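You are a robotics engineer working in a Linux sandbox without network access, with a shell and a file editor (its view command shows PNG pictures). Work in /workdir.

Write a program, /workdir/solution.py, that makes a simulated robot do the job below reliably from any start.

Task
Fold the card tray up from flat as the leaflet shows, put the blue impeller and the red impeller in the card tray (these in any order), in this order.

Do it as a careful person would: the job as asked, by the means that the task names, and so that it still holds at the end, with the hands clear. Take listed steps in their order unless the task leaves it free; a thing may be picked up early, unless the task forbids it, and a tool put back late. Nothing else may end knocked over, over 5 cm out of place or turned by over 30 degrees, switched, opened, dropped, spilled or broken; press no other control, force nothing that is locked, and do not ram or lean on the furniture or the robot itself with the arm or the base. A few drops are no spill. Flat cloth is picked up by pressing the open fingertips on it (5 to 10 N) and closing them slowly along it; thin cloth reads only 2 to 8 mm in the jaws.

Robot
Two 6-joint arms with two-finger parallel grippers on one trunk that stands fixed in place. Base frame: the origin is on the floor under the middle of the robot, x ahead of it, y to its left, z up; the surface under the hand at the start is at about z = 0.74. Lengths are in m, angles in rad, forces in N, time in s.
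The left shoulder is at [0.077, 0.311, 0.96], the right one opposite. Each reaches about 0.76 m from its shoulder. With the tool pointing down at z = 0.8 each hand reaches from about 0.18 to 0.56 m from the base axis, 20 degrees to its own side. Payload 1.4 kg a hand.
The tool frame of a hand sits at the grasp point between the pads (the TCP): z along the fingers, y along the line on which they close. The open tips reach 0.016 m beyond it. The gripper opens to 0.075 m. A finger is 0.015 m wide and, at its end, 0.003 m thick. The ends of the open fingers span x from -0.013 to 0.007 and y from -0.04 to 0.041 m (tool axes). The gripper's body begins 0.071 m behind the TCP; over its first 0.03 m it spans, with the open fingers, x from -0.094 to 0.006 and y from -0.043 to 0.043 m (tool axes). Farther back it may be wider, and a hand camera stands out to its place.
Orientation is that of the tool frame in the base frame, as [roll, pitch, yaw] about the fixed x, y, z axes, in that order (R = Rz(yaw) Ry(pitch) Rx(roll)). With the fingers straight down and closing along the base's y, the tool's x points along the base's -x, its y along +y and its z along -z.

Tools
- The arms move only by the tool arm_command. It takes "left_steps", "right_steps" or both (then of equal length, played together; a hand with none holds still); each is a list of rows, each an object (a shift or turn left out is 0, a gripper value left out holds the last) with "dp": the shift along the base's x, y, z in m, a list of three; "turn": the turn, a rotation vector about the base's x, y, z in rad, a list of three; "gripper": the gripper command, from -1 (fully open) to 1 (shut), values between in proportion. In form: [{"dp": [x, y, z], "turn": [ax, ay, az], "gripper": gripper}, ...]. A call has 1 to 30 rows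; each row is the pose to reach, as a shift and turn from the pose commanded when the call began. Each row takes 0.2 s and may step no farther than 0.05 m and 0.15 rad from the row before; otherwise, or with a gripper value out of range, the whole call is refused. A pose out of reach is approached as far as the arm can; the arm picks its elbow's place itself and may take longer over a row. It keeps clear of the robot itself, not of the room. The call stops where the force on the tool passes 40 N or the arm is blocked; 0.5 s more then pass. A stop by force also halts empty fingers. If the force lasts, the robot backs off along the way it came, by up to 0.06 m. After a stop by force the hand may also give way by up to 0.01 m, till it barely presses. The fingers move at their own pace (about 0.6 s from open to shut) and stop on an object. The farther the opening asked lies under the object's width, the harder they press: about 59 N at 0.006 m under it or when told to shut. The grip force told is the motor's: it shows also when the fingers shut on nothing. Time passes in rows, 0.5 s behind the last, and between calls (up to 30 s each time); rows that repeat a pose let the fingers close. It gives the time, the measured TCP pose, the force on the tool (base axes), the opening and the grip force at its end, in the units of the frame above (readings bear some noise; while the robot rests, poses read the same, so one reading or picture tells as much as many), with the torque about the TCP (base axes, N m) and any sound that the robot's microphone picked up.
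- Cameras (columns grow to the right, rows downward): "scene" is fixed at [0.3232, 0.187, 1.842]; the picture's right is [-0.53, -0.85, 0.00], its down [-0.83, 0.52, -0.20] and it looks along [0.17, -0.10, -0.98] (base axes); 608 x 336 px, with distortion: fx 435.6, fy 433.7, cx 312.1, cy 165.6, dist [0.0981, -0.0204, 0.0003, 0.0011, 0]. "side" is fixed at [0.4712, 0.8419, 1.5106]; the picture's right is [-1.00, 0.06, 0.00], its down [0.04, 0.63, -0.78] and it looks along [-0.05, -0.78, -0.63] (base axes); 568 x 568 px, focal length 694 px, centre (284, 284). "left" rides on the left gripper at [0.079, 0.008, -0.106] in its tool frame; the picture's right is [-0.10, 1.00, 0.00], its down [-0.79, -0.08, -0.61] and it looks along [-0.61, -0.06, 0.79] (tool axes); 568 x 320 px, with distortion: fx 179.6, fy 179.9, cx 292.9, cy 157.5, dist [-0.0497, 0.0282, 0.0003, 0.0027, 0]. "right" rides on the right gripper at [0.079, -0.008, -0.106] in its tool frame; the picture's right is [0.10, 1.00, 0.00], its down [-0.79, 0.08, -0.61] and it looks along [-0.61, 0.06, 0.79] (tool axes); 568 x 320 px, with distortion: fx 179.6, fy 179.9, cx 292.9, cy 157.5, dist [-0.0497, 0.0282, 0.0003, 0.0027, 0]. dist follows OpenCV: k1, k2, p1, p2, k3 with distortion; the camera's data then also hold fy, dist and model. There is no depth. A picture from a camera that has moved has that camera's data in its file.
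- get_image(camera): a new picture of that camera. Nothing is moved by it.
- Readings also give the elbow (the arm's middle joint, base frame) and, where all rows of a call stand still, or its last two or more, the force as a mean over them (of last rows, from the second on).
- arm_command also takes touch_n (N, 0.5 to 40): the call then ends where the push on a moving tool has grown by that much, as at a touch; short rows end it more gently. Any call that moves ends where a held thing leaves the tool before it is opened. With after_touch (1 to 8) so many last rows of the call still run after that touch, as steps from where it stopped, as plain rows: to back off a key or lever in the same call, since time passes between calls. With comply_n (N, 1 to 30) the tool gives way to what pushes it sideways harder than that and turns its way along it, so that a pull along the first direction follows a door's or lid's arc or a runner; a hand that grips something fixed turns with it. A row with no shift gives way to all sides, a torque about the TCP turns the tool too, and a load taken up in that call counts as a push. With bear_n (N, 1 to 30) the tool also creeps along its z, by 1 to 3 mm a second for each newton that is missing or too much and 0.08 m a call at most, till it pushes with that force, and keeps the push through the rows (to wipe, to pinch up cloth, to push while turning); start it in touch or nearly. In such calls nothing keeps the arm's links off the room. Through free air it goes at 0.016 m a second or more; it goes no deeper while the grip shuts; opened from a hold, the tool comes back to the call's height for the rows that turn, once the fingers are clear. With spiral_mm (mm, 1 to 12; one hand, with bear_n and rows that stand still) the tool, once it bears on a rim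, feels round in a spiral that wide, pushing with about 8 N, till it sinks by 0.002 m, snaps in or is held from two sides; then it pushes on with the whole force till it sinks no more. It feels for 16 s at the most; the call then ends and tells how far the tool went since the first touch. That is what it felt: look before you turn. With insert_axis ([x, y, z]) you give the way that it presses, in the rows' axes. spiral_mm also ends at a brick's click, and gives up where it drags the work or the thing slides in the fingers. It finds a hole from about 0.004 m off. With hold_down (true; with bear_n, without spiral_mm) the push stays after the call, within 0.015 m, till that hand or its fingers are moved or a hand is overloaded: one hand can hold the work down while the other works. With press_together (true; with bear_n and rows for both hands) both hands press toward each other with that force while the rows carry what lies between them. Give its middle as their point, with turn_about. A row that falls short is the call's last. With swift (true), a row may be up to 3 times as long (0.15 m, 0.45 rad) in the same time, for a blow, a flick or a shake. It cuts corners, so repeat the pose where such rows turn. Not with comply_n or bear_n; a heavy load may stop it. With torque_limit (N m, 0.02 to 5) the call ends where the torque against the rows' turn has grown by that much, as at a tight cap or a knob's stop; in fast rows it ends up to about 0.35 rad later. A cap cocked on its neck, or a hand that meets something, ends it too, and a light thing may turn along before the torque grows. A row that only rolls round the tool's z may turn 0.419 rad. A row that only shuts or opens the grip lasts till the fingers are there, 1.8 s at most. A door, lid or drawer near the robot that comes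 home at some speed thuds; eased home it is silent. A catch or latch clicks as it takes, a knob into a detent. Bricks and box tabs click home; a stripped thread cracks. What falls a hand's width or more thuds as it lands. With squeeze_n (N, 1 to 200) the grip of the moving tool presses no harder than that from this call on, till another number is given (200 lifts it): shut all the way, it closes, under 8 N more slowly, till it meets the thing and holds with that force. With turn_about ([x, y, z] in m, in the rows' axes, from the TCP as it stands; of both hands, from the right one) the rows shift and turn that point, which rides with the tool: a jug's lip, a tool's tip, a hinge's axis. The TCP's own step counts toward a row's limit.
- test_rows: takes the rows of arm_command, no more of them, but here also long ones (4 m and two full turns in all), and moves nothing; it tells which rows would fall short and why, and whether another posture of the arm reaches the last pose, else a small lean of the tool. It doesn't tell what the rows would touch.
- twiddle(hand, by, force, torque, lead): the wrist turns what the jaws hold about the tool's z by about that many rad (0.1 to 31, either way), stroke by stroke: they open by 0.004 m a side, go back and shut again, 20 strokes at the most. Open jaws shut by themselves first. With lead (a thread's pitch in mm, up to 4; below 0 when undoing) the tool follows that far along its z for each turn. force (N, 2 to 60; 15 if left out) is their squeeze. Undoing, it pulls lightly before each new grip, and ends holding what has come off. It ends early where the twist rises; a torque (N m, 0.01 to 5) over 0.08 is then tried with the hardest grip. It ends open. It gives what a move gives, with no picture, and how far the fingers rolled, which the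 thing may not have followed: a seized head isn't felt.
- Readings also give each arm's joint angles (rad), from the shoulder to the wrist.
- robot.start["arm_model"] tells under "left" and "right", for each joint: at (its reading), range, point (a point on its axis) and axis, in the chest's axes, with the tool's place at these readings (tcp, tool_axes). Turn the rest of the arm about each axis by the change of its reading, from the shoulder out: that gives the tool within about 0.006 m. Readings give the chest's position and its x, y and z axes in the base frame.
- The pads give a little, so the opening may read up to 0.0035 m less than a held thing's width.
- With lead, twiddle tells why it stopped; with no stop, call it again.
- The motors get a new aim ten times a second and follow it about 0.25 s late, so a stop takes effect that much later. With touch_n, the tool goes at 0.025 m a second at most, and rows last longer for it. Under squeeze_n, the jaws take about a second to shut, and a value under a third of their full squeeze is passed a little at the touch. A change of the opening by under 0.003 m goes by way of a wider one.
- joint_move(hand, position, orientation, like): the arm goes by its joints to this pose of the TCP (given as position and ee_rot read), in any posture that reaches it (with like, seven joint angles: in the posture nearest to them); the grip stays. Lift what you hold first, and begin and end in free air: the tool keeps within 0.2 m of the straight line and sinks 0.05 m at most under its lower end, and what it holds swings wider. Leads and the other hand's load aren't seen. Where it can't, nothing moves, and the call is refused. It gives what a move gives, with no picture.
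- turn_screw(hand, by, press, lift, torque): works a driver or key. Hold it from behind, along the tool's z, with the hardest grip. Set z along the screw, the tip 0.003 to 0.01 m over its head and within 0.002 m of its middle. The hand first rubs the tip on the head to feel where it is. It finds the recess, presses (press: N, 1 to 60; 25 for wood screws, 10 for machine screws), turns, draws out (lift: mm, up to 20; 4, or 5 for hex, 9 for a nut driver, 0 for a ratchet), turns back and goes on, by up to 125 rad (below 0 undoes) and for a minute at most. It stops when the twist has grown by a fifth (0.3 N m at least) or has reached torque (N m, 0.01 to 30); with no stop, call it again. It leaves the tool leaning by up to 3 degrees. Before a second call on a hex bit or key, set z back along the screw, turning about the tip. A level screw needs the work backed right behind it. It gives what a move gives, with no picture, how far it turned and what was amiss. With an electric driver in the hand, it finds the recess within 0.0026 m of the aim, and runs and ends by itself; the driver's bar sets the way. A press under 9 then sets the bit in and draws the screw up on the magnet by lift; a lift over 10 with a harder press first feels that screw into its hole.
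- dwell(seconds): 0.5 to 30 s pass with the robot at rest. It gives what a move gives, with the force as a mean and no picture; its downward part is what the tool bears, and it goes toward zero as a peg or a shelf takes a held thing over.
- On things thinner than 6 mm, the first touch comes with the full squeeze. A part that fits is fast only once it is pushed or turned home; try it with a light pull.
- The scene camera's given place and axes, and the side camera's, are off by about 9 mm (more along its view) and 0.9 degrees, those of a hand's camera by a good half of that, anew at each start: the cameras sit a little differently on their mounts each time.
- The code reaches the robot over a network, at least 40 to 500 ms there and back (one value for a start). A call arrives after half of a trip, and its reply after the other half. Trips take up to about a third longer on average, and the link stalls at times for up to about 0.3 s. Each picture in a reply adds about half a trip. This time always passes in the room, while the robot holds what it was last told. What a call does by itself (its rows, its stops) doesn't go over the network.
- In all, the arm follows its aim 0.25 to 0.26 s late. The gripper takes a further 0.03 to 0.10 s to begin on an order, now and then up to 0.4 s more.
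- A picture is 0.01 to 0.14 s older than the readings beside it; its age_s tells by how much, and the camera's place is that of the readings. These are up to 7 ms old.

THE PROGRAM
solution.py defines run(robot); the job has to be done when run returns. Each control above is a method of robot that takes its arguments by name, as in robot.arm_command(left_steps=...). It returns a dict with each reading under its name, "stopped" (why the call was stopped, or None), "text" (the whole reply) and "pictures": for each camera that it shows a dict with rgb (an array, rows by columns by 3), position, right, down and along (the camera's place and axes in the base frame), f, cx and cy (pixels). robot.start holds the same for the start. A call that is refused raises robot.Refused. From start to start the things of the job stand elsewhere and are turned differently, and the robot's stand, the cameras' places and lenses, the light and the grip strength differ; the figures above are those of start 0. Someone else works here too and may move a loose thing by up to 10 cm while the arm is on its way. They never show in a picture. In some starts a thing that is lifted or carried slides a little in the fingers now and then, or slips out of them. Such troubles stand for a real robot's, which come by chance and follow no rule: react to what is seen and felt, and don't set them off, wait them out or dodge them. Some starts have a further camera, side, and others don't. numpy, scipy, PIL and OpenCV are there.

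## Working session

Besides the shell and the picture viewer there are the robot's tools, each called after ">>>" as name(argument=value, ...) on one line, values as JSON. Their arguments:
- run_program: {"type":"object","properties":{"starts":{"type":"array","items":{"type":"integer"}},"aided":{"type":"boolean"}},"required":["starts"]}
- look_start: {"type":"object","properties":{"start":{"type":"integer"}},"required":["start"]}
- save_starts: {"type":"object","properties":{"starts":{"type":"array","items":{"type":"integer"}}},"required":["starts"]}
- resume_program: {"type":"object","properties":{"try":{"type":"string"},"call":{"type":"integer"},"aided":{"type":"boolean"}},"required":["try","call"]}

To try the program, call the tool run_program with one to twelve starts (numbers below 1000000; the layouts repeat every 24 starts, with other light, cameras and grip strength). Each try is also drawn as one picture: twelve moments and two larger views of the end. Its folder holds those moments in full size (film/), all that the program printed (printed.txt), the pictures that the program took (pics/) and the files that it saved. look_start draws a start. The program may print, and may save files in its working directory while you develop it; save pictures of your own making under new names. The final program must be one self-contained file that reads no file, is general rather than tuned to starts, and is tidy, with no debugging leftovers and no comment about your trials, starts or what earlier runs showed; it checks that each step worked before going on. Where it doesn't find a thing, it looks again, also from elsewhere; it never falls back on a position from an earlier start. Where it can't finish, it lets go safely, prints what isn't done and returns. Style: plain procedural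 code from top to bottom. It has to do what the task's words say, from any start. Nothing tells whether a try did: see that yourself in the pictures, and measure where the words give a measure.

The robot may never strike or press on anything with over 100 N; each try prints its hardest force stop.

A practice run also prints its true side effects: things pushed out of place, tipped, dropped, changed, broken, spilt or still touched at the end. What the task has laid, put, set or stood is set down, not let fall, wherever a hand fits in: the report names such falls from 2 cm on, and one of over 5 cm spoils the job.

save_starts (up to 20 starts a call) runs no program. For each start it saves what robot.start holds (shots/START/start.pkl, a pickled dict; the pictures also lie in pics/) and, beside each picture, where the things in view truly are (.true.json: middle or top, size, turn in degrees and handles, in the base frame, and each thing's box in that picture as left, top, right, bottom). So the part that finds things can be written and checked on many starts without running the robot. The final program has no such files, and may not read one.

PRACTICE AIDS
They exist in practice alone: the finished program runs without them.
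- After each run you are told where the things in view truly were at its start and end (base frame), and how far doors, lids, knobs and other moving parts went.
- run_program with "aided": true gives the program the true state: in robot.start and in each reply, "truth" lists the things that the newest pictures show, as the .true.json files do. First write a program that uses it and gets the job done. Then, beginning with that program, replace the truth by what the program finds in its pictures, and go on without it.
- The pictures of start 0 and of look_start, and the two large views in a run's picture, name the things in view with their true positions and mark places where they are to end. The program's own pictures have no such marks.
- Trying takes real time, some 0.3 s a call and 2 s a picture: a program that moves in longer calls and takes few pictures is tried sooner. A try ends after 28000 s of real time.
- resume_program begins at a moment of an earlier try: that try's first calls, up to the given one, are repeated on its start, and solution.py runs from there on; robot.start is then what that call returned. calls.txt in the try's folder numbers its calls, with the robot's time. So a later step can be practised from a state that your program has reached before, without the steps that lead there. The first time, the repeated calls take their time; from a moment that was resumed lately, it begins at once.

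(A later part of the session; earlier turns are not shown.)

```bash
cd /workdir; cat src/h_job.py
```

```text
# ---------------------------------------------------------------- the steps

def side_frame(side, pose=None):
    return (S['tray'] if pose is None else pose)[:3] + [0, 0, side * np.pi / 2]


def crease_angle(index):
    return np.degrees(S['tray'][index])


def move(stance, keys, **options):
    play(stance.hand, placed(side_frame(stance.side), keys), **options)


def fly_to(stance, k):
    k = placed(side_frame(stance.side), [k])[0]
    fly(stance.hand, tool_place(k), k['R'], k['gap'])


def look_from(stance, k):
    """Go to a way point above the work and measure the tray, unless that has just been done from there."""
    if S['holder'] is None or S['holder'].hand == stance.hand:
        park(OTHER[stance.hand])
    goal = placed(side_frame(stance.side), [k])[0]
    p, R = true_pose(stance.hand, S['aim'][stance.hand])
    there = np.linalg.norm(p - tool_place(goal)) < 0.04 and np.linalg.norm(turn_between(R, goal['R'])) < 0.25
    if not there:
        fly_to(stance, k)
    if S['doubt'] or not there:
        locate(stance.hand)


def unmoved(pose):
    return np.linalg.norm((S['tray'][:3] - pose) * [1, 1, 0.15]) < 0.025


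def slide(stance, grip, goal):
    """Slide the tray, held in this grip, to the goal."""
    if abs(goal - S['tray'][:3]).max() > 1e-3:
        play(stance.hand, [placed(side_frame(stance.side, pose), [grip])[0] for pose in way_between(S['tray'][:3], goal)])
        S['tray'][:3] = goal


def check_gap(hand, least, most, what):
    if not least <= finger_gap(hand) * 1000 <= most:
        raise Trouble(f'the {hand} hand does not hold {what}')


def grip_wall(stance, k):
    """Shut fingers stop where they first meet a wall; with a set squeeze they follow it as it gives way."""
    for _ in range(2):
        if finger_gap(stance.hand) > 0.004:
            move(stance, [{**k, 'rows': 4}], squeeze_n=45)
    check_gap(stance.hand, 1, 4.5, 'the wall')


def prise(stance, angle):
    """Bend up a panel that lies too flat to be gripped. Gives the angle at which it will come to rest."""
    hand, frame = stance.hand, side_frame(stance.side)
    top = max(top for top in (35, 40, 45) if top == 35 or task_merit((stance, prising_keys(stance, top)), S['tray'][None, :3]) > 0)
    if crease_angle(WALL[4 - stance.side]) > 55:
        top = 35
    press, nip = nip_path(stance, angle)
    move(stance, press[:1], step=0.03)
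    move(stance, press[1:])
    move(stance, nip, squeeze_n=9)
    span = finger_gap(hand) * 1000
    p, R = tool_now(hand)
    n, _, height = (p + R @ pad(stance.face, span) / 1000 - [frame[0], frame[1], TABLE]) @ rot(2, frame[2]) * 1000
    S['height error'][hand] = np.clip(height - 3 - 7 * sind(stance.pitch), -6, 6) / 1000
    lift, leave = prise_path(stance, n, span, top)
    try:
        move(stance, lift)
    except Trouble:
        start_afresh(hand)
    move(stance, leave, step=0.02, squeeze_n=200)
    return np.interp(angle + top + 3, (38, 52, 78), (14, 23, 37))


def pinch(stance, angle):
    straddle, close, depth = pinch_path(stance, angle)
    move(stance, straddle[:1], step=0.03)
    move(stance, straddle[1:])
    move(stance, close, squeeze_n=45)
    grip_wall(stance, close[-1])
    return depth


def let_wall_go(stance, angle, depth):
    move(stance, [wall_key(stance, angle, depth), wall_key(stance, angle, depth, 50, rows=2)], squeeze_n=200)
    move(stance, [wall_key(stance, angle, depth, 50, above=48), hover(stance, 80)], step=0.03)


def raising_tasks(side, top=35):
    return [raising_task(stance, top) for stance in wall_stances(side, (0, 45, -45), (15, 21, 27))]


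def raise_wall(side):
    """Prise a side wall up some way."""
    S['tried']['prise', side] += 1
    pitch, pose = (15, 27, 21)[S['tried']['prise', side] // 2 % 3], S['tray'][:3].copy()
    task, merit = best_task(raising_tasks(side, 45), pitch)
    if merit < 0.001:
        task, merit = best_task(raising_tasks(side), pitch)
    if merit < -0.004:
        raise Trouble('no hand reaches the wall')
    if make_way([task], [pose]):
        return
    stance = task[0]
    look_from(stance, hover(stance, 80))
    if crease_angle(WALL[side]) < GRIP_ANGLE and unmoved(pose):
        doubt(WALL[side], np.arange(0, 56, 4))
        S['tray'][WALL[side]] = np.radians(prise(stance, max(crease_angle(WALL[side]), 0)))
        move(stance, [hover(stance, 80)], step=0.03)
        locate(stance.hand)


def crease_wall(side, peak, then):
    """Grip a wall, bend it to the peak angle and slide the tray to suit what comes then; False if it did not come to that."""
    pose, plans = S['tray'][:3].copy(), []
    tasks = [gripping_task(stance, crease_angle(WALL[side])) for stance in wall_stances(side, (0, 45, -45))]
    merits = np.array([task_merit(task, pose[None])[0] - 0.00004 * abs(task[0].t) for task in tasks])
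    for number in np.argsort(-merits):
        stance = tasks[number][0]
        if merits[number] > -0.004 and sum(plan[1][0][:3] == stance[:3] for plan in plans) < 1:
            goal, merit = best_pose(pose, (stance, [wall_key(stance, 80)]), [[creasing_task(stance, peak)]])
            plans.append((min(merit, merits[number] + 0.004), tasks[number], goal))
    if not plans:
        raise Trouble('no hand reaches the wall')
    _, task, goal = max(plans, key=lambda plan: plan[0])
    stance, grip = task[0], wall_key(task[0], 80)
    while peak > 90 and task_merit(creasing_task(stance, peak), goal[None])[0] < -0.004:
        peak -= 4
    after = best_pose(goal, (stance, [grip, hover(stance, 80)]), then)[0]
    if make_way([task], [pose]) or make_way([(stance, [grip])], np.r_[way_between(pose, goal), way_between(goal, after)]) \
            or make_way([creasing_task(stance, peak)], [goal]):
        return False
    look_from(stance, hover(stance, 80))
    if not unmoved(pose):
        return False
    doubt(WALL[side], np.arange(10, 111, 4))
    depth = pinch(stance, crease_angle(WALL[side]))
    move(stance, [wall_key(stance, 80, depth)])
    slide(stance, wall_key(stance, 80, depth), goal)
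    rest = max(np.interp(peak, (80, 128, 134, 140, 155), (38, 72, 78, 83, 91)), crease_angle(WALL[side]))
    if peak > 90:
        move(stance, [wall_key(stance, angle, depth, press=6) for angle in (90, peak - 15, peak)])
        wait(4)
    grip = wall_key(stance, max(rest + 2, 70), depth)
    move(stance, [grip])
    check_gap(stance.hand, 1, 4.5, 'the wall')
    slide(stance, grip, after)
    let_wall_go(stance, max(rest + 2, 70), depth)
    S['tray'][WALL[side]] = np.radians(rest)
    for ear in beyond(WALL[side])[1:]:
        doubt(ear, np.arange(-30, 11, 5))
    locate(stance.hand)
    return True


def wall_reach(side):
    """How well the hands get at a wall where the tray lies."""
    needs = wall_needs(side)
    return min(best_task(tasks)[1] for tasks in (needs if crease_angle(WALL[side]) < GRIP_ANGLE else needs[1:]))


def fold_wall(side, peak, least, then):
    """Take a side wall a step on, till it rests at the least angle. Where it is out of reach, the card is slid by the other one."""
    other, reach = 4 - side, wall_reach(side)
    wanted = -0.004 if S['tried']['slid', side] or S['tried']['prise', side] or side == NEAR_WALL else 0.002
    if reach < wanted and reach < wall_reach(other):
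        if crease_angle(WALL[other]) < GRIP_ANGLE:
            raise_wall(other)
        else:
            S['tried']['slid', side] += crease_wall(other, 80, wall_needs(side))
    elif crease_angle(WALL[side]) < GRIP_ANGLE:
        raise_wall(side)
    else:
        return crease_wall(side, peak, then) and crease_angle(WALL[side]) >= least
    return False


def release():
    """The hand that holds the tray lets it go."""
    if S['holder']:
        stance, S['holder'] = S['holder'], None
        wall = WALL[(stance.side + stance.t) % 4]
        angle = np.clip(S['rest'] + 4, 78, END_ANGLE)
        move(stance, [clamp_key(stance, angle, rows=4), clamp_key(stance, angle, 36, rows=3)])
        move(stance, [clamp_key(stance, angle, 36, above=62)], step=0.025)
        S['tray'][wall] = np.radians(S['rest'])


def clamp(end, wall, needs):
    """Grip a wall from one end of the tray, and slide the tray to a pose that suits the needs."""
    release()
    task, pose = clamping_task(end, wall), S['tray'][:3].copy()
    stance = task[0]
    goal, _ = best_pose(pose, (stance, [task[1][0], clamp_key(stance, 78), clamp_key(stance, 78, 36, above=62)]), needs)
    if make_way([task], np.r_[[pose], way_between(pose, goal)]) or \
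            make_way([max(tasks, key=lambda task: task_merit(task, goal[None])[0]) for tasks in needs], [goal]):
        return False
    doubt(WALL[wall], np.arange(50, 101, 4))
    look_from(stance, task[1][-1])
    if not unmoved(pose):
        return False
    S['rest'] = np.clip(crease_angle(WALL[wall]), 60, 100)
    move(stance, [clamp_key(stance, S['rest'], 42, above=45)], step=0.03)
    move(stance, [clamp_key(stance, S['rest'], 42), clamp_key(stance, S['rest'], rows=4)], step=0.02)
    grip_wall(stance, clamp_key(stance, S['rest']))
    S['holder'] = stance
    slide(stance, clamp_key(stance, max(S['rest'], 78)), goal)
    return True


def hold_for(end, wall, angle):
    """Have the other end's hand hold the tray down by a wall, at that angle and in a pose that suits the work at this end."""
    task, pose = clamping_task(2 - end, wall), S['tray'][None, :3]
    stance = task[0]
    if not (S['holder'] == stance and 0.001 < finger_gap(stance.hand) < 0.0045):
        if task_merit(task, pose)[0] < -0.004:
            grips = itertools.product((0, 2), (NEAR_WALL, FAR_WALL))
            clamp(*max(grips, key=lambda grip: task_merit(clamping_task(*grip), pose)[0]), [[task]])
            return False
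        if not clamp(2 - end, wall, held_needs(end, wall)):
            return False
        move(stance, [clamp_key(stance, 80, press=6)])
    move(stance, [clamp_key(stance, angle, press=15)])
    S['tray'][WALL[wall]] = np.radians(angle)
    return True


def fold_ear(end, wall):
    if not hold_for(end, wall, EAR_ANGLE):
        return False
    stance = best_task(ear_tasks(end, wall), 28)[0][0]
    ear = EAR[end, stance.t]
    look_from(stance, hover(stance, 120, 0))
    push, squeeze, leave = ear_path(stance, np.clip(crease_angle(WALL[wall]), 75, 95), crease_angle(ear))
    doubt(ear, np.arange(-30, 101, 5))
    move(stance, push[:1], step=0.03)
    move(stance, push[1:], step=0.015)
    move(stance, squeeze)
    move(stance, leave[:-1])
    move(stance, [leave[-1], hover(stance, 120, 0)], step=0.025)
    S['tray'][ear] = np.radians(82)
    locate(stance.hand)
    return crease_angle(ear) > 72


def scoop(stance):
    """Swing up a flat end flap; the holding hand tips the tray so that a finger gets under it."""
    under, swing = scoop_path(stance)
    holder, end = S['holder'], stance.side
    grip = clamp_key(holder, 84)
    doubt(flap_creases(end), [(outer, 0, 0) for outer in range(0, 61, 5)] + [(5, top, 0) for top in (20, 30, 40, 55)])
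    move(stance, under[:1], step=0.03)
    move(holder, [grip, tipped(grip, OUTER_CREASE if ('end', holder.side) in S['done'] else FLAP_END, 52)], step=0.006)
    move(stance, under[1:])
    move(holder, [{**grip, 'rows': 4}, clamp_key(holder, press=15)], step=0.006)
    move(stance, swing)
    S['tray'][OUTER[end]] = np.radians(38)
    locate(stance.hand)


def seat(end):
    """Press on top of a rolled end till both tabs have clicked."""
    stance = best_task(seat_tasks(end))[0][0]
    fly_to(stance, seat_path(stance, 0)[0][0])
    for t, force in ((0, 12), (30, 16), (-30, 16)):
        for keys in seat_path(stance._replace(t=t), force):
            move(stance, keys)
        if S['clicks'] >= 2:
            break


def tuck(stance):
    """Work the tabs of a rolled end into their slots. False if the fingers do not find its three layers between them."""
    _, lift, wipe, leave = tuck_path(stance)
    for _ in range(2):
        move(stance, lift)
        rolled = finger_gap(stance.hand) > 0.006
        if rolled:
            move(stance, wipe, squeeze_n=7)
        move(stance, leave[:1], squeeze_n=200)
        if S['clicks'] >= 2 or not rolled:
            break
    move(stance, leave[1:] + [hover(stance, 150)], step=0.025)
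    return rolled


def refold_ears(end):
    """Fold in again an ear that stands out over the flap; True if there was one."""
    for wall in (FAR_WALL, NEAR_WALL):
        if crease_angle(EAR[end, clamp_stance(end, wall).t]) < 72:
            S['done'].discard(('ear', end, wall))
            persist(('ear', end, wall), fold_ear, end, wall)
            return True
    return False


def roll_end(end):
    """Fold an end flap up, over the ears and down inside, till both its tabs have clicked into the floor."""
    if not hold_for(end, NEAR_WALL, END_ANGLE):
        return False
    stance = best_task(flap_tasks(end))[0][0]
    flap, ears, (lean, _, _, leave) = flap_creases(end), [EAR[end, 1], EAR[end, -1]], tuck_path(stance)
    if crease_angle(OUTER[end]) < 25:
        for ear in ears:
            doubt(ear, np.arange(47, 93, 5))
    look_from(stance, hover(stance, 170))
    if crease_angle(OUTER[end]) < 25 and refold_ears(end):
        return False
    curled = crease_angle(TOP[end]) + crease_angle(INNER[end]) > 60
    if not curled and crease_angle(OUTER[end]) < 25:
        scoop(stance)
        if crease_angle(OUTER[end]) < 25:
            return False
    doubt(flap, FLAP_SHAPES)
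    if crease_angle(OUTER[end]) < 80:
        roll, S['clicks'] = roll_path(stance, curled), 0
        move(stance, roll[:1], step=0.025)
        move(stance, roll[1:] + lean)
    else:
        move(stance, leave[::-1], step=0.025)
    S['tray'][flap] = np.radians(HOME)
    if not tuck(stance):
        S['doubt'] = [(flap, FLAP_SHAPES[1:])]
    elif S['clicks'] < 2:
        locate(stance.hand)
        doubt(flap, FLAP_SHAPES)
        if crease_angle(OUTER[end]) >= 80:
            seat(end)
    if S['clicks'] < 2:
        return False
    S['tray'][flap + ears], S['give'][flap + ears], S['doubt'] = np.radians([*HOME, 89, 89]), 0, []
    return True
```

```bash
cd /workdir; cat src/c_map.py; cat src/g_plan.py
```

```text
# ---------------------------------------------------------------- the table and what stands on it

CELL = 0.005
MAP_X, MAP_Y = np.arange(0.05, 1.05, CELL), np.arange(-0.75, 0.75, CELL)
MAP_POINTS = box_points(MAP_X, MAP_Y, [TABLE]).reshape(len(MAP_X), len(MAP_Y), 3)
LEAFLET_HALF_WIDTH, LEAFLET_DEPTH, LEAFLET_HEIGHT = 0.21, 0.193, 0.265
IMPELLER = ((0.0, 0.028), (0.008, 0.028), (0.027, 0.017), (0.028, 0.0055), (0.047, 0.0055))  # height, radius


def map_value(grid, points):
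    i = np.clip(((points[..., 0] - MAP_X[0]) / CELL + 0.5).astype(int), 0, len(MAP_X) - 1)
    j = np.clip(((points[..., 1] - MAP_Y[0]) / CELL + 0.5).astype(int), 0, len(MAP_Y) - 1)
    return grid[i, j]


def depth_in(mask):
    return cv2.distanceTransform(mask.astype(np.uint8), cv2.DIST_L2, 5) * CELL


def table_colour(view, tray):
    """Logarithmic colour of the table around the card."""
    index, flat, out, bare = contour(view, tray)
    pixels = project(view, (rim_points(tray, flat, RIM_PANEL[index]) + 0.015 * out)[bare])
    pixels = pixels[sample(view['free'], pixels) > 0.99]
    return np.array([np.median(sample(view['log'][..., c], pixels)) for c in range(3)])


def find_leaflet(view, tray):
    """The middle of the leaflet's front foot and the way it faces: a bright, leaning sheet on the grey table."""
    white = np.clip(view['log'].min(-1) - table_colour(view, tray).min(), 0, 0.3) * view['free']
    slope = np.array([-LEAFLET_DEPTH / 2, 0, LEAFLET_HEIGHT]) / np.hypot(LEAFLET_DEPTH / 2, LEAFLET_HEIGHT)
    ts, ups = np.linspace(-0.2, 0.2, 17)[:, None] * [0, 1, 0], np.linspace(0.015, 0.15, 6)[:, None] * slope
    edge = np.array([0, LEAFLET_HALF_WIDTH, 0])
    inner = np.r_[ts + 0.009 * slope, ups + 0.955 * edge, ups - 0.955 * edge]
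    outer = np.r_[ts + [0.009, 0, 0], ups + 1.05 * edge, ups - 1.05 * edge]
    places = box_points(np.arange(0.35, 0.95, 0.008), np.arange(-0.5, 0.5, 0.008), [TABLE])
    best = (0, None)
    for yaw in np.radians(np.arange(100, 260, 3)):
        ahead = (tray[:2] - places[:, :2]) @ [np.cos(yaw), np.sin(yaw)]
        near = places[(ahead > 0.09) & (np.linalg.norm(places[:, :2] - tray[:2], axis=1) < 0.45)]
        pixels = [project(view, near[:, None] + points @ rot(2, yaw).T) for points in (inner, outer)]
        score = ((sample(white, pixels[0]) - sample(white, pixels[1])) * sample(view['free'], pixels[1])).mean(1)
        if len(near) and score.max() > best[0]:
            best = (score.max(), np.r_[near[score.argmax(), :2], yaw])
    return best[1] if best[0] > 0.04 else None


def leaflet_distance(points):
    x, y, yaw = S['leaflet']
    local = (points - [x, y, TABLE]) @ rot(2, yaw)
    half = LEAFLET_DEPTH / 2
    slant = ((abs(local[..., 0] + half) - half) * LEAFLET_HEIGHT + local[..., 2] * half) / np.hypot(half, LEAFLET_HEIGHT)
    beyond = np.maximum(abs(local[..., 1]) - LEAFLET_HALF_WIDTH, local[..., 2] - LEAFLET_HEIGHT)
    return np.where((slant > 0) & (beyond > 0), np.hypot(slant, beyond), np.maximum(slant, beyond))


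def colour_mask(view, colour):
    red, green, blue = np.moveaxis(view['log'], -1, 0)
    if colour == 'red':
        return (red - green > 0.55) & (red - green > 2.2 * (green - blue))
    return (blue - red > 0.3) & (blue - green > 0.12)


def impeller_mask(view, place, shape=IMPELLER):
    mask = np.zeros(view['rgb'].shape[:2], np.uint8)
    circle = rot(2, np.linspace(0, 2 * np.pi, 25))[:, :, 0]
    rings = [project(view, place + height * UP + radius * circle) for height, radius in shape]
    for pair in zip(rings, rings[1:]):
        corners = np.clip(np.concatenate(pair), -2000, 2000)
        cv2.fillConvexPoly(mask, cv2.convexHull(np.round(corners * 16).astype(np.int32)), 1, shift=4)
    return mask > 0


def overlay(view, place, model, blob, axes):
    """The place, shifted along these two axes, at which the model's picture has its middle on the blob's."""
    slope = (project(view, place + 0.001 * axes) - project(view, place)).T / 0.001
    return place + np.linalg.lstsq(slope, (np.argwhere(blob).mean(0) - np.argwhere(model).mean(0))[::-1], rcond=None)[0] @ axes


def find_impeller(view, colour, near, within):
    """Where the impeller of that colour stands on the table near a place, and how well its outline fits; None if unseen."""
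    count, labels, stats, middles = cv2.connectedComponentsWithStats(colour_mask(view, colour).astype(np.uint8))
    free, best = view['free'] > 0.5, None
    for label in range(1, count):
        ray = view['R'] @ np.r_[(middles[label] - view['c']) / view['f'], 1]
        place = view['p'] + ray * (TABLE + 0.015 - view['p'][2]) / min(ray[2], -0.05) - 0.015 * UP
        if stats[label, cv2.CC_STAT_AREA] < 30 or np.linalg.norm(place[:2] - near[:2]) > within + 0.05:
            continue
        blob, match = (labels == label) & free, 0
        for _ in range(5):
            whole = impeller_mask(view, place)
            model = whole & free
            if min(model.sum(), blob.sum()) < 20:
                break
            match = (model & blob).sum() / (model | blob).sum() * min(1, 1.6 * model.sum() / whole.sum())
            place = overlay(view, place, model, blob, np.eye(3)[:2])
        if match > 0.4 and np.linalg.norm(place[:2] - near[:2]) < within and (best is None or match > best[1]):
            best = (place, match)
    return best


def gauge_impeller(view, colour, place):
    """Seen from close by, the size of an impeller's disc tells its distance too. Gives its place and the fit, or None."""
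    coloured, free = colour_mask(view, colour), view['free'] > 0.5
    for margin in np.r_[np.linspace(0.03, 0.007, 6), [0.007] * 8]:
        window = free & impeller_mask(view, place, ((-margin, 0.028 + margin), (0.008 + margin, 0.028 + margin)))
        model, blob = impeller_mask(view, place) & window, coloured & window
        if min(model.sum(), blob.sum()) < 200:
            return None
        farther = (np.sqrt(model.sum()) - 1.15) / np.sqrt(blob.sum())  # the model is drawn a pixel too wide
        place = overlay(view, place, model, blob, view['R'].T[:2])
        place = place + (place + 0.015 * UP - view['p']) * np.clip(farther - 1, -0.04, 0.04)
    return place, (model & blob).sum() / (model | blob).sum()


def map_table(view, tray):
    """Chart how far each spot lies inside the table's edge, and how far from things that stand on the table."""
    pixels = project(view, MAP_POINTS)
    colour = np.stack([sample(view['log'][..., c], pixels) for c in range(3)], -1) - table_colour(view, tray)
    free, sheet = view['free'].copy(), box_points((0.015, -LEAFLET_DEPTH), (-0.225, 0.225), [0])
    sheet = np.r_[sheet, box_points([-LEAFLET_DEPTH / 2], (-0.235, 0.235), [LEAFLET_HEIGHT + 0.015])]
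    paint_hull(free, view, sheet @ rot(2, S['leaflet'][2]).T + [*S['leaflet'][:2], TABLE])
    seen = sample(free, pixels) > 0.99
    card = np.isfinite(first_hit(tray, view['p'], MAP_POINTS.reshape(-1, 3))).reshape(seen.shape)
    contrast = np.median((colour[..., 0] - colour[..., 2])[card & seen])
    grey = seen & (np.ptp(colour, axis=-1) < 0.4 * contrast) & (colour[..., 1] > -0.55) & (colour[..., 1] < 0.3)
    _, labels = cv2.connectedComponents(cv2.morphologyEx(grey.astype(np.uint8), cv2.MORPH_OPEN, np.ones((5, 5))))
    around = labels[(depth_in(~card) < 0.04) & (labels > 0)]
    top = np.isin(labels, np.flatnonzero(np.bincount(around) > 0.1 * len(around)))
    top &= np.linalg.norm(MAP_POINTS[..., :2] - tray[:2], axis=-1) < 0.6
    table = np.zeros(seen.shape, np.uint8)
    cv2.fillConvexPoly(table, cv2.convexHull(np.argwhere(top)[:, ::-1].astype(np.int32)), 1)
    S['inside'] = depth_in(table) - depth_in(1 - table)
    clutter = seen & ~grey & (S['inside'] > 0.015) & (depth_in(~card) > 0.012)
    for name in COLOURS:
        if name in S['impeller']:
            shadow = cv2.dilate(impeller_mask(view, S['impeller'][name]).astype(np.float32), np.ones((13, 13)))
            clutter &= sample(shadow, pixels) == 0
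    S['clutter'] = depth_in(1 - cv2.morphologyEx(clutter.astype(np.uint8), cv2.MORPH_OPEN, np.ones((3, 3))))


# ---------------------------------------------------------------- choosing where and how to work
# A task is a stance with its way points. The merit of a tray pose for a task is the least room
# that the hand keeps from its limits and from other things; an impeller in the way caps it.

AMPLE, CAPPED = 0.02, 0.003
POSES = box_points(np.arange(0.29, 0.60, 0.015), np.arange(-0.26, 0.27, 0.02), np.radians(np.arange(20, 150, 7)))
END_HAND = {0: 'left', 2: 'right'}
FAR_WALL, NEAR_WALL = 3, 1


def on_table(poses, side, points):
    """Points in a side's frame, for each of these tray poses in the base frame."""
    spin = rot(2, poses[:, 2] + side * np.pi / 2)
    return points @ np.swapaxes(spin, 1, 2) + np.c_[poses[:, :2], np.full(len(poses), TABLE)][:, None], spin


def impeller_distance(colour, points):
    offset = points - S['impeller'][colour]
    across = np.hypot(offset[..., 0], offset[..., 1])
    return np.minimum(np.maximum(across - 0.028, offset[..., 2] - 0.028), np.maximum(across - 0.006, offset[..., 2] - 0.047))


def task_poses(task, poses):
    stance, keys = task
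    p, spin = on_table(poses, stance.side, np.array([tool_place(k) for k in keys]))
    return p, spin[:, None] @ np.array([k['R'] for k in keys]), np.array([k['gap'] for k in keys])


def outline_at(poses):
    """The tray's cut edges and the corners of its floor, for each of these poses."""
    points = rim_points(np.r_[0, 0, 0, S['tray'][3:]])[RIM_CUT | (RIM_PANEL == 2)][::4] - TABLE * UP
    return on_table(poses, 0, points)[0]


def capped(room, points, radii=0):
    for colour in S['impeller']:
        near = (impeller_distance(colour, points) - radii).reshape(len(room), -1).min(1) < 0.012
        room = np.where(near, np.minimum(room, CAPPED + 0.05 * (room - CAPPED)), room)
    return np.minimum(room, AMPLE)


def task_merit(task, poses):
    p, R, gap = task_poses(task, poses)
    room = free_room(task[0].hand, p, R, gap).min(1)
    pressing = [k['p'] for k in task[1] if k['force'][2] < -8]
    if pressing:
        room = np.minimum(room, map_value(S['inside'], on_table(poses, task[0].side, np.array(pressing))[0]).min(1) - 0.012)
    return capped(room, *hand_balls(p, R, gap))


def card_merit(poses):
    points = outline_at(poses)
    room = np.minimum(np.minimum(leaflet_distance(points), map_value(S['clutter'], points)), points[..., 0] - 0.165).min(1)
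    return capped(np.minimum(room - 0.008, map_value(S['inside'], poses) - 0.055), points)


def way_between(start, goal):
    return np.linspace(start, goal, 9)[1:]


def best_pose(start, grip, needs):
    """The pose to which the grip can slide the tray that best suits the needs, and its merit.

    Each need is a list of tasks of which one has to be possible."""
    poses = np.r_[[start], POSES[(np.linalg.norm(POSES[:, :2] - start[:2], axis=1) < 0.25) & (abs(POSES[:, 2] - start[2]) < 1.2)]]
    merit = card_merit(poses)
    merit[0] = max(merit[0], 0.008)
    for tasks in [[grip]] + needs:
        keep = (merit > max(-0.004, np.percentile(merit, 40) - 0.012)) | (np.arange(len(merit)) == 0)
        poses = poses[keep]
        merit = np.minimum(merit[keep], np.max([task_merit(task, poses) for task in tasks], 0))
    effort = np.linalg.norm((poses - start) * [1, 1, 0.15], axis=1)
    score = merit - 0.025 * effort - 0.002 * (effort > 0)
    best = np.argsort(-score)[:120]
    ways = way_between(start, poses[best]).reshape(-1, 3)
    allowance = max(0, -card_merit(start[None])[0])
    on_way = np.minimum(card_merit(ways) + allowance + 0.004, task_merit(grip, ways)).reshape(8, -1).min(0)
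    score = score[best] - np.where(effort[best] > 0, np.maximum(merit[best] - np.where(on_way > 0.008, AMPLE, on_way), 0), 0)
    return poses[best[score.argmax()]], score.max()


def wall_stances(side, places=(0,), pitches=(15, 27)):
    return [Stance(hand, side, face, pitch, t) for hand in HANDS for face in (1, -1) for pitch in pitches for t in places]


def prising_keys(stance, top):
    return [nip_path(stance, 0)[0][-1], prise_path(stance, HALF_WIDTH, 60, top)[0][-1]]


def raising_task(stance, top=35):
    return stance, [hover(stance, 80)] + prising_keys(stance, top)


def gripping_task(stance, angle):
    straddle, close, _ = pinch_path(stance, angle)
    return stance, [hover(stance, 80), straddle[0], straddle[2], close[-1], wall_key(stance, 80)]


def wall_needs(side):
    stances = wall_stances(side, (0, 45, -45))
    return [[raising_task(stance) for stance in stances], [gripping_task(stance, 30) for stance in stances]]


def creasing_task(stance, peak):
    return stance, [wall_key(stance, angle) for angle in (80, 105, (105 + peak) / 2, peak)] + [hover(stance, 80)]


def clamp_stance(end, wall):
    """The hand of that end on one of the side walls."""
    return Stance(END_HAND[end], end, 0, 30, 1 if wall == end + 1 else -1)


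def clamping_task(end, wall):
    stance = clamp_stance(end, wall)
    return stance, [clamp_key(stance, press=16), clamp_key(stance, 70, 45), clamp_key(stance, 70, 45, above=55),
                    clamp_key(stance, 85, OPEN, above=72)]


def ear_tasks(end, wall):
    tasks = []
    for stance in (clamp_stance(end, wall)._replace(pitch=pitch) for pitch in (28, 18)):
        push, squeeze, leave = ear_path(stance, EAR_ANGLE, -20 if wall == FAR_WALL else 0)
        tasks.append((stance, [hover(stance, 120), push[0], push[1], push[8], push[-1], squeeze[-1], leave[-2], leave[-1]]))
    return tasks


def flap_tasks(end):
    tasks = []
    for stance in (Stance(END_HAND[end], end, face, pitch, 0) for face in (1, -1) for pitch in (15, 25, 5)):
        under, roll, (lean, lift, *_) = scoop_path(stance)[0], roll_path(stance, False), tuck_path(stance)
        tasks.append((stance, [hover(stance, 170), *under, roll[0], roll[1], roll[5], lift[0], lift[-1]]))
    return tasks


def seat_tasks(end):
    return [(stance, seat_path(stance, 18)[0][::4]) for stance in (Stance(END_HAND[end], end, 0, pitch, 0) for pitch in (10, 25))]


def held_needs(end, wall):
    """What is still to be done at one end while that wall is held from the other, and the hold that follows."""
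    needs = [] if ('ear', end, wall) in S['done'] else [ear_tasks(end, wall)]
    if wall == FAR_WALL:
        return needs + [[clamping_task(2 - end, NEAR_WALL)]]
    if end == 2 and needs:
        return needs + [[clamping_task(2, FAR_WALL)]]
    return needs + [flap_tasks(end), seat_tasks(end)] + ([[clamping_task(0, NEAR_WALL)]] if end == 0 else [])


def best_task(tasks, pitch=15):
    """The task that suits the tray where it lies, and its merit; the first ones and short flights are preferred."""
    merits, scores = [task_merit(task, S['tray'][None, :3])[0] for task in tasks], []
    for number, (task, merit) in enumerate(zip(tasks, merits)):
        p, R, _ = task_poses(task, S['tray'][None, :3])
        travel = abs(solve(task[0].hand, p[0, 0], R[0, 0])[0] - S['now'][task[0].hand]).max()
        scores.append(min(merit, 0.012) - 0.002 * min(travel, 1) - 0.00003 * (abs(task[0].t) + abs(task[0].pitch - pitch)) - 1e-5 * number)
    return tasks[np.argmax(scores)], merits[np.argmax(scores)]
```

```bash
cd /workdir; cat src/f_paths.py | tail -40; grep -h "impeller " runs/059*/trace.txt | cut -c1-150 | head -40; sed -n 1,40p src/b_card.py
```

```text
def roll_path(stance, curled):
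    """Bring the end flap up, over the ears and down inside with the inner finger.

    A flap that is curled from an earlier attempt is raised by the outer finger instead."""
    if curled:
        up = [flap_key(stance, n, height, -1, roll=-35, gap=70) for n, height in ((185, 80), (172, 20), (142, 18))]
        up += [swing_key(stance, angle, 45, -35, 70) for angle in (40, 60, 80, 90)]
        return up + [flap_key(stance, 98, 46, -1, (-2.5, 0), roll, gap, 3) for roll, gap in ((-35, 55), (-18, 46), (-4, 44))]
    return [flap_key(stance, 214, 112, 1), flap_key(stance, 210, 58, 1), flap_key(stance, 172, 66, 1, (-0.8, 0)),
            flap_key(stance, 135, 86, 1, (-1.6, 0.4)), flap_key(stance, 100, 93, 1, (-2, 0)),
            flap_key(stance, 78, 87, 1, (-3, -1.2)), flap_key(stance, 63, 71, 1, (-1.2, -2.8)),
            flap_key(stance, 58, 52, 1, (-1.2, -2), -14, rows=3), flap_key(stance, 60, 37, 1, (-2, -1.8), -5, 50, 3)]


def tuck_path(stance):
    """Pinch the rolled end leaning in, which lifts its tabs over the floor; then wipe down it, so that they enter their slots."""
    def at(n, height, roll, gap, force=(0, 0), rows=5):
        return {**flap_key(stance, n, height, 1, force, roll, gap, rows), 'gap': gap / 1000 if gap > 20 else 0}

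    lean = [at(67, 27, 6, 48, (-1, -1), 3), at(75, 22, 15, 40, rows=3)]
    lift = [at(80, 22, 15, 30), at(86, 23, 10, 18), at(89.5, 24, 0, 9)]
    wipe = [at(89.5, height, 0, 9, (0, -force), 4) for height, force in ((26, 0), (24, 4), (20, 8), (16, 8), (12, 8), (14, 0))]
    return lean, lift, wipe, [at(79, 16, 0, 30, rows=3), at(79, 85, 0, 30, rows=1)]


def seat_path(stance, press):
    """Press on the rolled end with the shut fingers, so that its tabs go into their slots."""
    def at(height, force=0, rows=1):
        return key((94, stance.t, height), inward(stance.pitch), 0, force=(0, 0, -force), rows=rows)
    return [at(92), at(72), at(62, rows=3), at(62, press / 2, 3), at(62, press, 3), at(62, press, 2)], [at(64, rows=2), at(92)]


def stem_key(heading, pitch, height=0, gap=0, rows=1):
    """An impeller held by its stem, in a frame at its foot, so far above the table."""
    behind = rot(2, np.radians(heading))[:, 0] * (pitch - 45) / 4
    return key(behind + (37 + height) * UP, facing(heading, pitch), gap, LOW_CORNER * 1000, rows=rows)


#316 t511 impeller blue (array([ 0.499, -0.498,  0.74 ]), np.float64(0.5026819923371648))
#322 t523 impeller blue (array([ 0.358, -0.024,  0.74 ]), np.float64(0.7313915857605178))
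#343 t554 impeller blue (array([ 0.358, -0.024,  0.74 ]), np.float64(0.7296416938110749))
#349 t564 impeller blue (array([ 0.358, -0.024,  0.74 ]), np.float64(0.7337662337662337))
#54 t106 impeller red (array([0.321, 0.304, 0.74 ]), np.float64(0.7413127413127413))
#55 t106 impeller red (array([0.322, 0.304, 0.74 ]), np.float64(0.7310606060606061))
#58 t112 impeller red (array([0.322, 0.303, 0.74 ]), np.float64(0.7432950191570882))
#74 t136 impeller red (array([0.321, 0.304, 0.74 ]), np.float64(0.7413127413127413))
#94 t166 impeller red (array([0.322, 0.304, 0.74 ]), np.float64(0.7462121212121212))
#97 t169 impeller red (array([0.322, 0.304, 0.74 ]), np.float64(0.7310606060606061))
#106 t182 impeller red (array([0.322, 0.304, 0.74 ]), np.float64(0.7310606060606061))
#109 t185 impeller red (array([0.321, 0.304, 0.74 ]), np.float64(0.7413127413127413))
#120 t202 impeller red (array([0.321, 0.304, 0.74 ]), np.float64(0.7413127413127413))
#123 t205 impeller red (array([0.322, 0.304, 0.74 ]), np.float64(0.7480916030534351))
#146 t246 impeller red (array([0.322, 0.304, 0.74 ]), np.float64(0.7462121212121212))
#149 t249 impeller red (array([0.322, 0.304, 0.74 ]), np.float64(0.7283018867924528))
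#175 t297 impeller red (array([0.321, 0.3  , 0.74 ]), np.float64(0.48484848484848486))
#182 t311 impeller red (array([0.321, 0.3  , 0.74 ]), np.float64(0.4909090909090909))
#188 t321 impeller red (array([0.322, 0.304, 0.74 ]), np.float64(0.720754716981132))
#196 t334 impeller red (array([0.322, 0.304, 0.74 ]), np.float64(0.720754716981132))
#203 t347 impeller red (array([0.322, 0.304, 0.74 ]), np.float64(0.720754716981132))
#230 t394 impeller red (array([0.322, 0.304, 0.74 ]), np.float64(0.7310606060606061))
#276 t488 impeller red (array([0.322, 0.303, 0.74 ]), np.float64(0.7290076335877863))
#284 t500 impeller red (array([0.322, 0.304, 0.74 ]), np.float64(0.7224334600760456))
#291 t513 impeller red (array([0.322, 0.303, 0.74 ]), np.float64(0.7290076335877863))
#312 t562 impeller red (array([0.322, 0.304, 0.74 ]), np.float64(0.7310606060606061))
#317 t575 impeller red (array([0.322, 0.304, 0.74 ]), np.float64(0.7310606060606061))
#214 t401 impeller red (array([0.612, 0.212, 0.74 ]), np.float64(0.5891891891891892))
#222 t419 impeller red (array([0.611, 0.213, 0.74 ]), np.float64(0.6378378378378379))
#238 t448 impeller red (array([0.609, 0.214, 0.74 ]), np.float64(0.7272727272727273))
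#246 t464 impeller red (array([0.609, 0.214, 0.74 ]), np.float64(0.6939313984168866))
#271 t523 impeller red (array([0.616, 0.214, 0.74 ]), np.float64(0.47058823529411764))
#204 t354 impeller blue (array([ 0.327, -0.254,  0.74 ]), np.float64(0.49473684210526325))
#212 t369 impeller blue (array([ 0.327, -0.253,  0.74 ]), np.float64(0.41663019693654274))
#48 t102 impeller red (array([0.649, 0.182, 0.74 ]), np.float64(0.7452830188679245))
#53 t108 impeller red (array([0.649, 0.182, 0.74 ]), np.float64(0.7452830188679245))
#62 t123 impeller red (array([0.649, 0.182, 0.74 ]), np.float64(0.7452830188679245))
#80 t153 impeller red (array([0.649, 0.182, 0.74 ]), np.float64(0.7452830188679245))
#98 t182 impeller red (array([0.649, 0.182, 0.74 ]), np.float64(0.7452830188679245))
#107 t197 impeller red (array([0.649, 0.182, 0.74 ]), np.float64(0.7452830188679245))
# ---------------------------------------------------------------- the card and the cameras
# The sides of the tray are numbered 0 to 3; 0 and 2 are its ends. In the frame
# of a side, n points out of the tray and t along that side. The tray's state
# is one vector: x, y and yaw, then the angle of each crease.

WALL = {1: 3, 3: 4}
EAR = {(0, 1): 5, (0, -1): 6, (2, 1): 7, (2, -1): 8}  # by end, and by the sign of t
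OUTER, TOP, INNER = {0: 9, 2: 10}, {0: 11, 2: 12}, {0: 13, 2: 14}
HALF_WIDTH, WALL_HEIGHT, EAR_CREASE = 61.5, 58.0, 94.9  # mm
OUTER_CREASE, TOP_CREASE, INNER_CREASE, FLAP_END = 98.2, 156.4, 163.1, 219.0


def flap_creases(end):
    return [OUTER[end], TOP[end], INNER[end]]


def side_axes(side):
    return rot(2, side * np.pi / 2)


def card_panels():
    """For each panel: its parent, a point and the axis of its crease, and its flat outline."""
    def panel(parent, side, outline):
        corners = np.c_[outline, np.zeros(len(outline))] @ side_axes(side).T / 1000
        return parent, corners[0], side_axes(side) @ [0, -1, 0], corners

    def strip(n0, t0, n1, t1):
        return [(n0, -t0), (n1, -t1), (n1, t1), (n0, t0)]

    panels = {2: panel(None, 0, strip(-OUTER_CREASE, HALF_WIDTH, OUTER_CREASE, HALF_WIDTH))}
    for side, index in WALL.items():
        panels[index] = panel(2, side, strip(HALF_WIDTH, EAR_CREASE, HALF_WIDTH + WALL_HEIGHT, EAR_CREASE))
    ear = np.array([(EAR_CREASE, 63.5), (152.5, 64.5), (152.5, 101), (127.5, 115.2), (EAR_CREASE, 117.7)])
    for (end, sign), index in EAR.items():
        panels[index] = panel(WALL[(end + sign) % 4], end, (ear * [1, sign])[::sign])
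    for end in (0, 2):
        panels[OUTER[end]] = panel(2, end, strip(OUTER_CREASE, 62.7, TOP_CREASE, 62.7))
        panels[TOP[end]] = panel(OUTER[end], end, strip(TOP_CREASE, 59.3, INNER_CREASE, 59.1))
        panels[INNER[end]] = panel(TOP[end], end, strip(INNER_CREASE, 59.1, FLAP_END, 55.7))
    return panels
```

```bash
cd /workdir; grep -l "held thing" runs/0[3-6]*/trace.txt | head -30; grep -h "held thing" runs/0[3-6]*/trace.txt | cut -c1-200 | head -20; cat dev/steps.sh; cat dev/tr.sh; cat dev/x11.py
```

```text
runs/042_start10/trace.txt
runs/042_start16/trace.txt
runs/042_start5/trace.txt
runs/045_start16/trace.txt
runs/048_start0/trace.txt
runs/048_start1/trace.txt
runs/048_start3/trace.txt
runs/048_start4/trace.txt
runs/048_start5/trace.txt
runs/048_start6/trace.txt
runs/048_start7/trace.txt
runs/048_start8/trace.txt
runs/049_start9/trace.txt
runs/055_start10/trace.txt
runs/055_start11/trace.txt
runs/055_start12/trace.txt
runs/055_start13/trace.txt
runs/055_start14/trace.txt
runs/055_start15/trace.txt
runs/055_start16/trace.txt
runs/055_start17/trace.txt
runs/055_start18/trace.txt
runs/055_start19/trace.txt
runs/055_start20/trace.txt
runs/055_start9/trace.txt
runs/057_start15/trace.txt
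runs/058_start15/trace.txt
runs/059_start15/trace.txt
runs/059_start18/trace.txt
runs/059_start23/trace.txt
   ** ['stopped in row 12 (right hand): the held thing left the tool; the commanded pose is now the measured one']
   ** ['stopped in row 6 (left hand): the held thing left the tool; the commanded pose is now the measured one']
   ** ['stopped in row 6 (right hand): the held thing left the tool; the commanded pose is now the measured one']
   ** ['stopped in row 1 (right hand): the held thing left the tool; the commanded pose is now the measured one']
   ** ['stopped in row 12 (left hand): the held thing left the tool; the commanded pose is now the measured one']
   ** ['stopped in row 6 (left hand): the held thing left the tool; the commanded pose is now the measured one']
   ** ['stopped in row 6 (left hand): the held thing left the tool; the commanded pose is now the measured one']
   ** ['stopped in row 6 (left hand): the held thing left the tool; the commanded pose is now the measured one']
   ** ['stopped in row 13 (left hand): the held thing left the tool; the commanded pose is now the measured one']
   ** ['stopped in row 3 (left hand): the held thing left the tool; the commanded pose is now the measured one']
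   ** ['stopped in row 11 (right hand): the held thing left the tool; the commanded pose is now the measured one']
   ** ['stopped in row 6 (left hand): the held thing left the tool; the commanded pose is now the measured one']
   ** ['stopped in row 6 (left hand): the held thing left the tool; the commanded pose is now the measured one']
   ** ['stopped in row 6 (left hand): the held thing left the tool; the commanded pose is now the measured one']
   ** ['stopped in row 3 (left hand): the held thing left the tool; the commanded pose is now the measured one']
   ** ['stopped in row 6 (right hand): the held thing left the tool; the commanded pose is now the measured one']
   ** ['stopped in row 1 (right hand): the held thing left the tool; the commanded pose is now the measured one']
   ** ['stopped in row 6 (left hand): the held thing left the tool; the commanded pose is now the measured one']
   ** ['stopped in row 3 (right hand): the held thing left the tool; the commanded pose is now the measured one']
   ** ['stopped in row 6 (left hand): the held thing left the tool; the commanded pose is now the measured one']
for d in /workdir/runs/$1*; do echo -n "$(basename $d): "; grep "STEP\|TROUBLE" $d/trace.txt | sed "s/ t[0-9]* ==== STEP//; s/ t[0-9]* TROUBLE.*/!/; s/[(),' ]//g; s/^#\([0-9]*\)/\1:/" | tr '\n' ' '; echo; done
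# tr.sh RUN from to  : trace lines with calls in range
awk -v a=$2 -v b=$3 '/^#/{n=substr($1,2)+0} n>=a && n<=b' /workdir/runs/$1*/trace.txt | grep -v "^    \[\|sight\| impeller " | sed 's/ F0 0\/0\/0//g; s/ F2 0\/0\/0//g; s/ E0 0\/0//g; s/ E2 0\/0//g; s/\[ */[/g; s/  */ /g; s/move to //' | cut -c1-${4:-170}
def work():
    colour = 'red'
    place = S['impeller'][colour]
    spot = S['tray'][:2] + rot(2, S['tray'][2])[:2, :2] @ [0.03, -0.072]
    grip, merit = stem_grip('left', [place[:2], spot], (15, 24, 32))
    pick('left', colour, *grip)
    frame = np.r_[spot, 0]
    play('left', placed(frame, [stem_key(*grip, CARRY)]), step=0.03)
    play('left', placed(frame, [stem_key(*grip, CARRY, OPEN, 4)]), step=0.03)
    park('left')
    locate()
    print([x for x in S['robot'].truth if 'red imp' in x['name']][-1], S['impeller'])
    persist(colour, put_in, colour)
```

```bash
cd /workdir; grep -n "CARRY\|BODY_GRIP" src/f_paths.py src/a_kin.py src/b_card.py | head; grep -h "TROUBLE" runs/0[4-5][0-9]*/trace.txt | sed 's/^#[0-9]* t[0-9]* //' | cut -c1-150 | sort | uniq -c | sort -rn | head -30; bash dev/steps.sh 059 | cut -c1-330
```

```text
src/f_paths.py:12:CARRY, BODY_GRIP = 84, 26  # how high an impeller is carried, and how far below the stem's grip one on its side is held
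     12 TROUBLE the right hand does not hold the wall ['crease_wall', 'pinch', 'check_gap']
      7 TROUBLE the right hand does not hold the wall ['crease_wall', 'pinch', 'grip_wall', 'check_gap']
      7 TROUBLE the right hand does not hold the blue impeller ['put_in', 'set_aside', 'pick', 'check_gap']
      5 TROUBLE the left hand does not hold the red impeller ['put_in', 'set_aside', 'pick', 'check_gap']
      5 TROUBLE no hand reaches the wall ['crease_wall']
      4 TROUBLE the left hand does not hold the wall ['crease_wall', 'pinch', 'check_gap']
      4 TROUBLE stopped in row 5 (left hand): the force on the tool passed its limit at 40 N (the readings are from after the stop); the commanded pose is now
      3 TROUBLE stopped in row 12 (right hand): the arm was blocked (hand on something outside); the commanded pose is now the measured one ['raise_wall', 'pr
      2 TROUBLE the left hand cannot reach there ['put_in', 'pick', 'go', 'outer', 'play', 'true_joints']
      1 TROUBLE the right hand does not hold the blue impeller ['put_in', 'outer', 'set_down', 'check_gap']
      1 TROUBLE the left hand does not hold the wall ['crease_wall', 'pinch', 'grip_wall', 'check_gap']
      1 TROUBLE the left hand does not hold the red impeller ['put_in', 'outer', 'set_down', 'check_gap']
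      1 TROUBLE stopped in row 7 (right hand): the force on the tool passed its limit at 40 N (the readings are from after the stop); the commanded pose is no
      1 TROUBLE stopped in row 5 (right hand): the force on the tool passed its limit at 40 N (the readings are from after the stop); the commanded pose is no
      1 TROUBLE stopped in row 4 (right hand): the force on the tool passed its limit at 40 N (the readings are from after the stop); the commanded pose is no
      1 TROUBLE stopped in row 3 (right hand): the arm was blocked (hand on something outside); the commanded pose is now the measured one ['raise_wall', 'pri
      1 TROUBLE stopped in row 2 (left hand): the force on the tool passed its limit at 40 N (the readings are from after the stop); the commanded pose is now
      1 TROUBLE stopped in row 12 (left hand): the arm was blocked; the commanded pose is now the measured one ['raise_wall', 'prise', 'move', 'outer', 'play'
059_start14: 0:calibrated 56:wall3 69:wall3 78:wall3 95:wall1 108:wall1 117:wall1 126:wall1 135:wall1 148:ear23 170:ear21 194:ear03 218:ear01 242:end0 270:end2 303:blue 322:red 333:red 
059_start15: 0:calibrated 55:wall3 66:wall3 74:wall3 84:wall3 94:wall3 106:wall3 120:wall3 131:wall3 146:wall1 162:ear23 182:ear21 203:ear03 224:ear01 245:end0 270:end2 300:blue 317:red 
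059_start18: 0:calibrated 49:wall3 62:wall3 71:wall3 80:wall3 92:wall3 106:wall3 116:wall3 133:wall1 151:ear23 174:ear21 198:ear03 222:ear01 246:end0 274:end2 304:blue 313:blue 315:blue 331:red 
059_start21: 0:calibrated 56:wall3 69:wall3 78:wall3 90:wall1 103:wall1 112:wall1 121:wall1 130:wall1 139:wall1 148:wall1 166:ear23 188:ear21 212:ear03 236:ear01 260:end0 288:end2 321:blue 340:red 
059_start22: 0:calibrated 49:wall3 62:wall3 71:wall3 80:wall3 89:wall3 98:wall3 107:wall3 116:wall3 128:wall1 141:wall1 150:wall1 159:wall1 168:wall1 181:ear23 203:ear21 227:ear03 251:ear01 275:end0 303:end2 333:blue 352:red 
059_start23: 0:calibrated 56:wall3 70:wall3 80:wall3 90:wall3 100:wall3 110:wall3 129:wall1 142:wall1 151:wall1 160:wall1 170:wall1 179:wall1 197:ear23 220:ear21 244:ear03 268:ear01 292:end0 320:end2 350:blue 369:red 380:red 
059_start24: 0:calibrated 56:wall3 71:wall3 80:wall3 89:wall3 107:wall3 121:wall3 130:wall3 147:wall1 165:ear23 187:ear21 211:ear03 235:ear01 259:end0 278:end2 317:blue 336:red 
059_start25: 0:calibrated 44:wall3 57:wall3 66:wall3 75:wall3 84:wall3 93:wall3 104:wall3 120:wall3 134:wall3 144:wall3 160:wall3 177:wall1 195:ear23 217:ear21 241:ear03 265:ear01 289:end0 317:end2 350:blue 364:blue 380:red 
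059_start27: 0:calibrated 56:wall3 69:wall3 78:wall3 90:wall1 103:wall1 112:wall1 121:wall1 130:wall1 139:wall1 152:ear23 174:ear21 198:ear03 222:ear01 246:end0 274:end2 307:blue 326:red 
059_start36: 0:calibrated 55:wall3 68:wall3 77:wall3 94:wall3 109:wall3 119:wall3 136:wall1 154:ear23 176:ear21 200:ear03 224:ear01 248:end0 280:end2 310:blue 329:red 
059_start43: 0:calibrated 56:wall3 69:wall3 78:wall3 91:wall1 104:wall1 113:wall1 122:wall1 131:wall1 140:wall1 149:wall1 162:ear23 184:ear21 208:ear03 232:ear01 256:end0 275:end2 305:blue 324:red 
059_start44: 0:calibrated 56:wall3 69:wall3 78:wall3 90:wall1 103:wall1 112:wall1 121:wall1 130:wall1 139:wall1 152:ear23 174:ear21 198:ear03 222:ear01 246:end0 268:end2 298:blue 317:red 
```

```bash
cd /workdir; for f in $(grep -l "TROUBLE.*set_down" runs/0[4-5]*/trace.txt); do echo $f; grep -B8 -A14 "TROUBLE.*set_down" $f | cut -c1-170 | sed 's/ W 8.*//' ; done; ls runs/059_start18
```

```text
runs/055_start20/trace.txt
#341 t568 r go to [-366 -142   68] err [ 2  0 -3] F [0 0 2] gap 74.7/0 @377,-3,83.0
#342 t568 close look blue (array([-0.,  2., -0.]), np.float64(0.94))
#343 t570 r go to [-365 -141   42] err [ 1  2 -2] F [0 0 2] gap 49.7/0 @377,-3,83.0
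#344 t573 settled [-1.  0. -3.] gap 10.5
#345 t574 r go to [-365 -141  126] err [ 2  4 -2] F [0 0 3] gap 10.5/59 @377,-3,83.0
#347 t574 LOOK q0.74 [ 0 -2  1] {} | true @377,-3,83.0
   ** ['stopped in row 9 (right hand): the held thing left the tool; the commanded pose is now the measured one']
#349 t579 r set_down to [-36   0 127] err [-2  1 -1] F [0 0 1] gap 0.0/45 @377,-3,83.3
#349 t579 TROUBLE the right hand does not hold the blue impeller ['put_in', 'outer', 'set_down', 'check_gap']
#351 t583 fly right @377,-3,83.0 W ?/? E0 ?/? E2 ?/? F0 ?/?/? F2 ?/80/?
#353 t583 LOOK q0.74 [ 0 -2  1] {} | true @377,-3,83.0 W ?/? E0 ?/? E2 ?/? F0 ?/?/? F2 ?/80/?
#353 t583 ==== STEP blue
#354 t585 fly right @377,-3,83.3
#356 t586 r go to [-276  -94   92] err [0 0 0] F [0 0 0] gap 75.0/0 @377,-3,83.3
#357 t587 r go to [-276  -94   68] err [ 0  1 -1] F [0 0 1] gap 75.0/0 @377,-3,83.3
#358 t587 close look blue (array([-1.,  0.,  0.]), np.float64(0.94))
#359 t589 r go to [-276  -93   42] err [ 0  2 -2] F [0 0 2] gap 50.0/0 @377,-3,83.3
#360 t592 settled [-3.  0. -4.] gap 10.5
#361 t594 r go to [-276  -93  126] err [ 0  3 -2] F [0 0 1] gap 10.5/59 @377,-3,83.3
#363 t594 LOOK q0.74 [ 0 -2  0] {} | true @377,-3,83.3
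#363 t594 impeller blue (array([ 0.46 , -0.321,  0.74 ]), np.float64(0.5859740259740259))
#364 t596 r set_down to [-36   0 127] err [-2  2 -4] F [0 0 2] gap 10.5/59 @377,-3,83.3
#365 t599 r set_down to [-36   0  44] err [-2  4 -1] F [0 0 0] gap 10.5/59 @377,-3,83.3
--
#379 t618 l go to [ 303 -247   61] err [-1  3 -8] F [ 0 -1  0] gap 75.0/0 @377,-3,83.0
#380 t618 close look red (array([23., -9.,  1.]), np.float64(0.9))
#381 t620 l go to [ 296 -270   36] err [-1  2 -2] F [0 0 1] gap 50.0/0 @377,-3,83.0
#382 t622 settled [ 5. -1.  5.] gap 10.5
#383 t624 l go to [ 296 -270  120] err [-1 -1 10] F [0 3 3] gap 11.4/0 @377,-3,83.0
#385 t624 LOOK q0.73 [ 0 -2  1] {} | true @377,-3,83.0
   ** ['stopped in row 2 (left hand): the held thing left the tool; the commanded pose is now the measured one']
#387 t629 l set_down to [ 36   0 127] err [  6   9 -19] F [ 3  4 12] gap 0.0/44 @377,-3,83.3
#387 t629 TROUBLE the left hand does not hold the red impeller ['put_in', 'outer', 'set_down', 'check_gap']
#390 t634 fly left @377,-3,83.0 W ?/? E0 ?/? E2 ?/? F0 ?/?/? F2 ?/80/?
#392 t634 LOOK q0.73 [ 0 -2  1] {} | true @377,-3,83.0 W ?/? E0 ?/? E2 ?/? F0 ?/?/? F2 ?/80/?
#392 t634 ==== STEP red
#393 t638 fly left @377,-3,83.0
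#395 t639 l go to [ 298 -251   93] err [ 1 -1 -2] F [ 0 -1 -1] gap 75.0/0 @377,-3,83.0
#396 t640 l go to [ 298 -251   69] err [ 1  1 -2] F [0 0 1] gap 75.0/0 @377,-3,83.0
#397 t640 close look red (array([ 2.,  2., -7.]), np.float64(0.93))
#398 t642 l go to [ 301 -253   37] err [ 0  2 -1] F [0 1 1] gap 50.0/0 @377,-3,83.0
#399 t645 settled [3. 1. 1.] gap 0.0
#400 t646 l go to [ 301 -253   37] err [ 1  1 -5] F [0 1 2] gap 75.0/0 @377,-3,83.0
#401 t647 l go to [ 301 -253   63] err [ 0  2 -6] F [0 0 1] gap 75.0/0 @377,-3,83.0
#402 t647 close look red (array([24., 16., -0.]), np.float64(0.9))
#403 t649 l go to [ 320 -275   36] err [ 0  5 -6] F [0 0 1] gap 50.0/0 @377,-3,83.0 W ?/86 E0 90/90 E2 ?/? F0 90/80/100 F2 ?/80/?
#404 t652 settled [9. 1. 5.] gap 0.0
calls.txt
film
film.png
log.pkl
pics
printed.txt
solution.py
trace.txt
```

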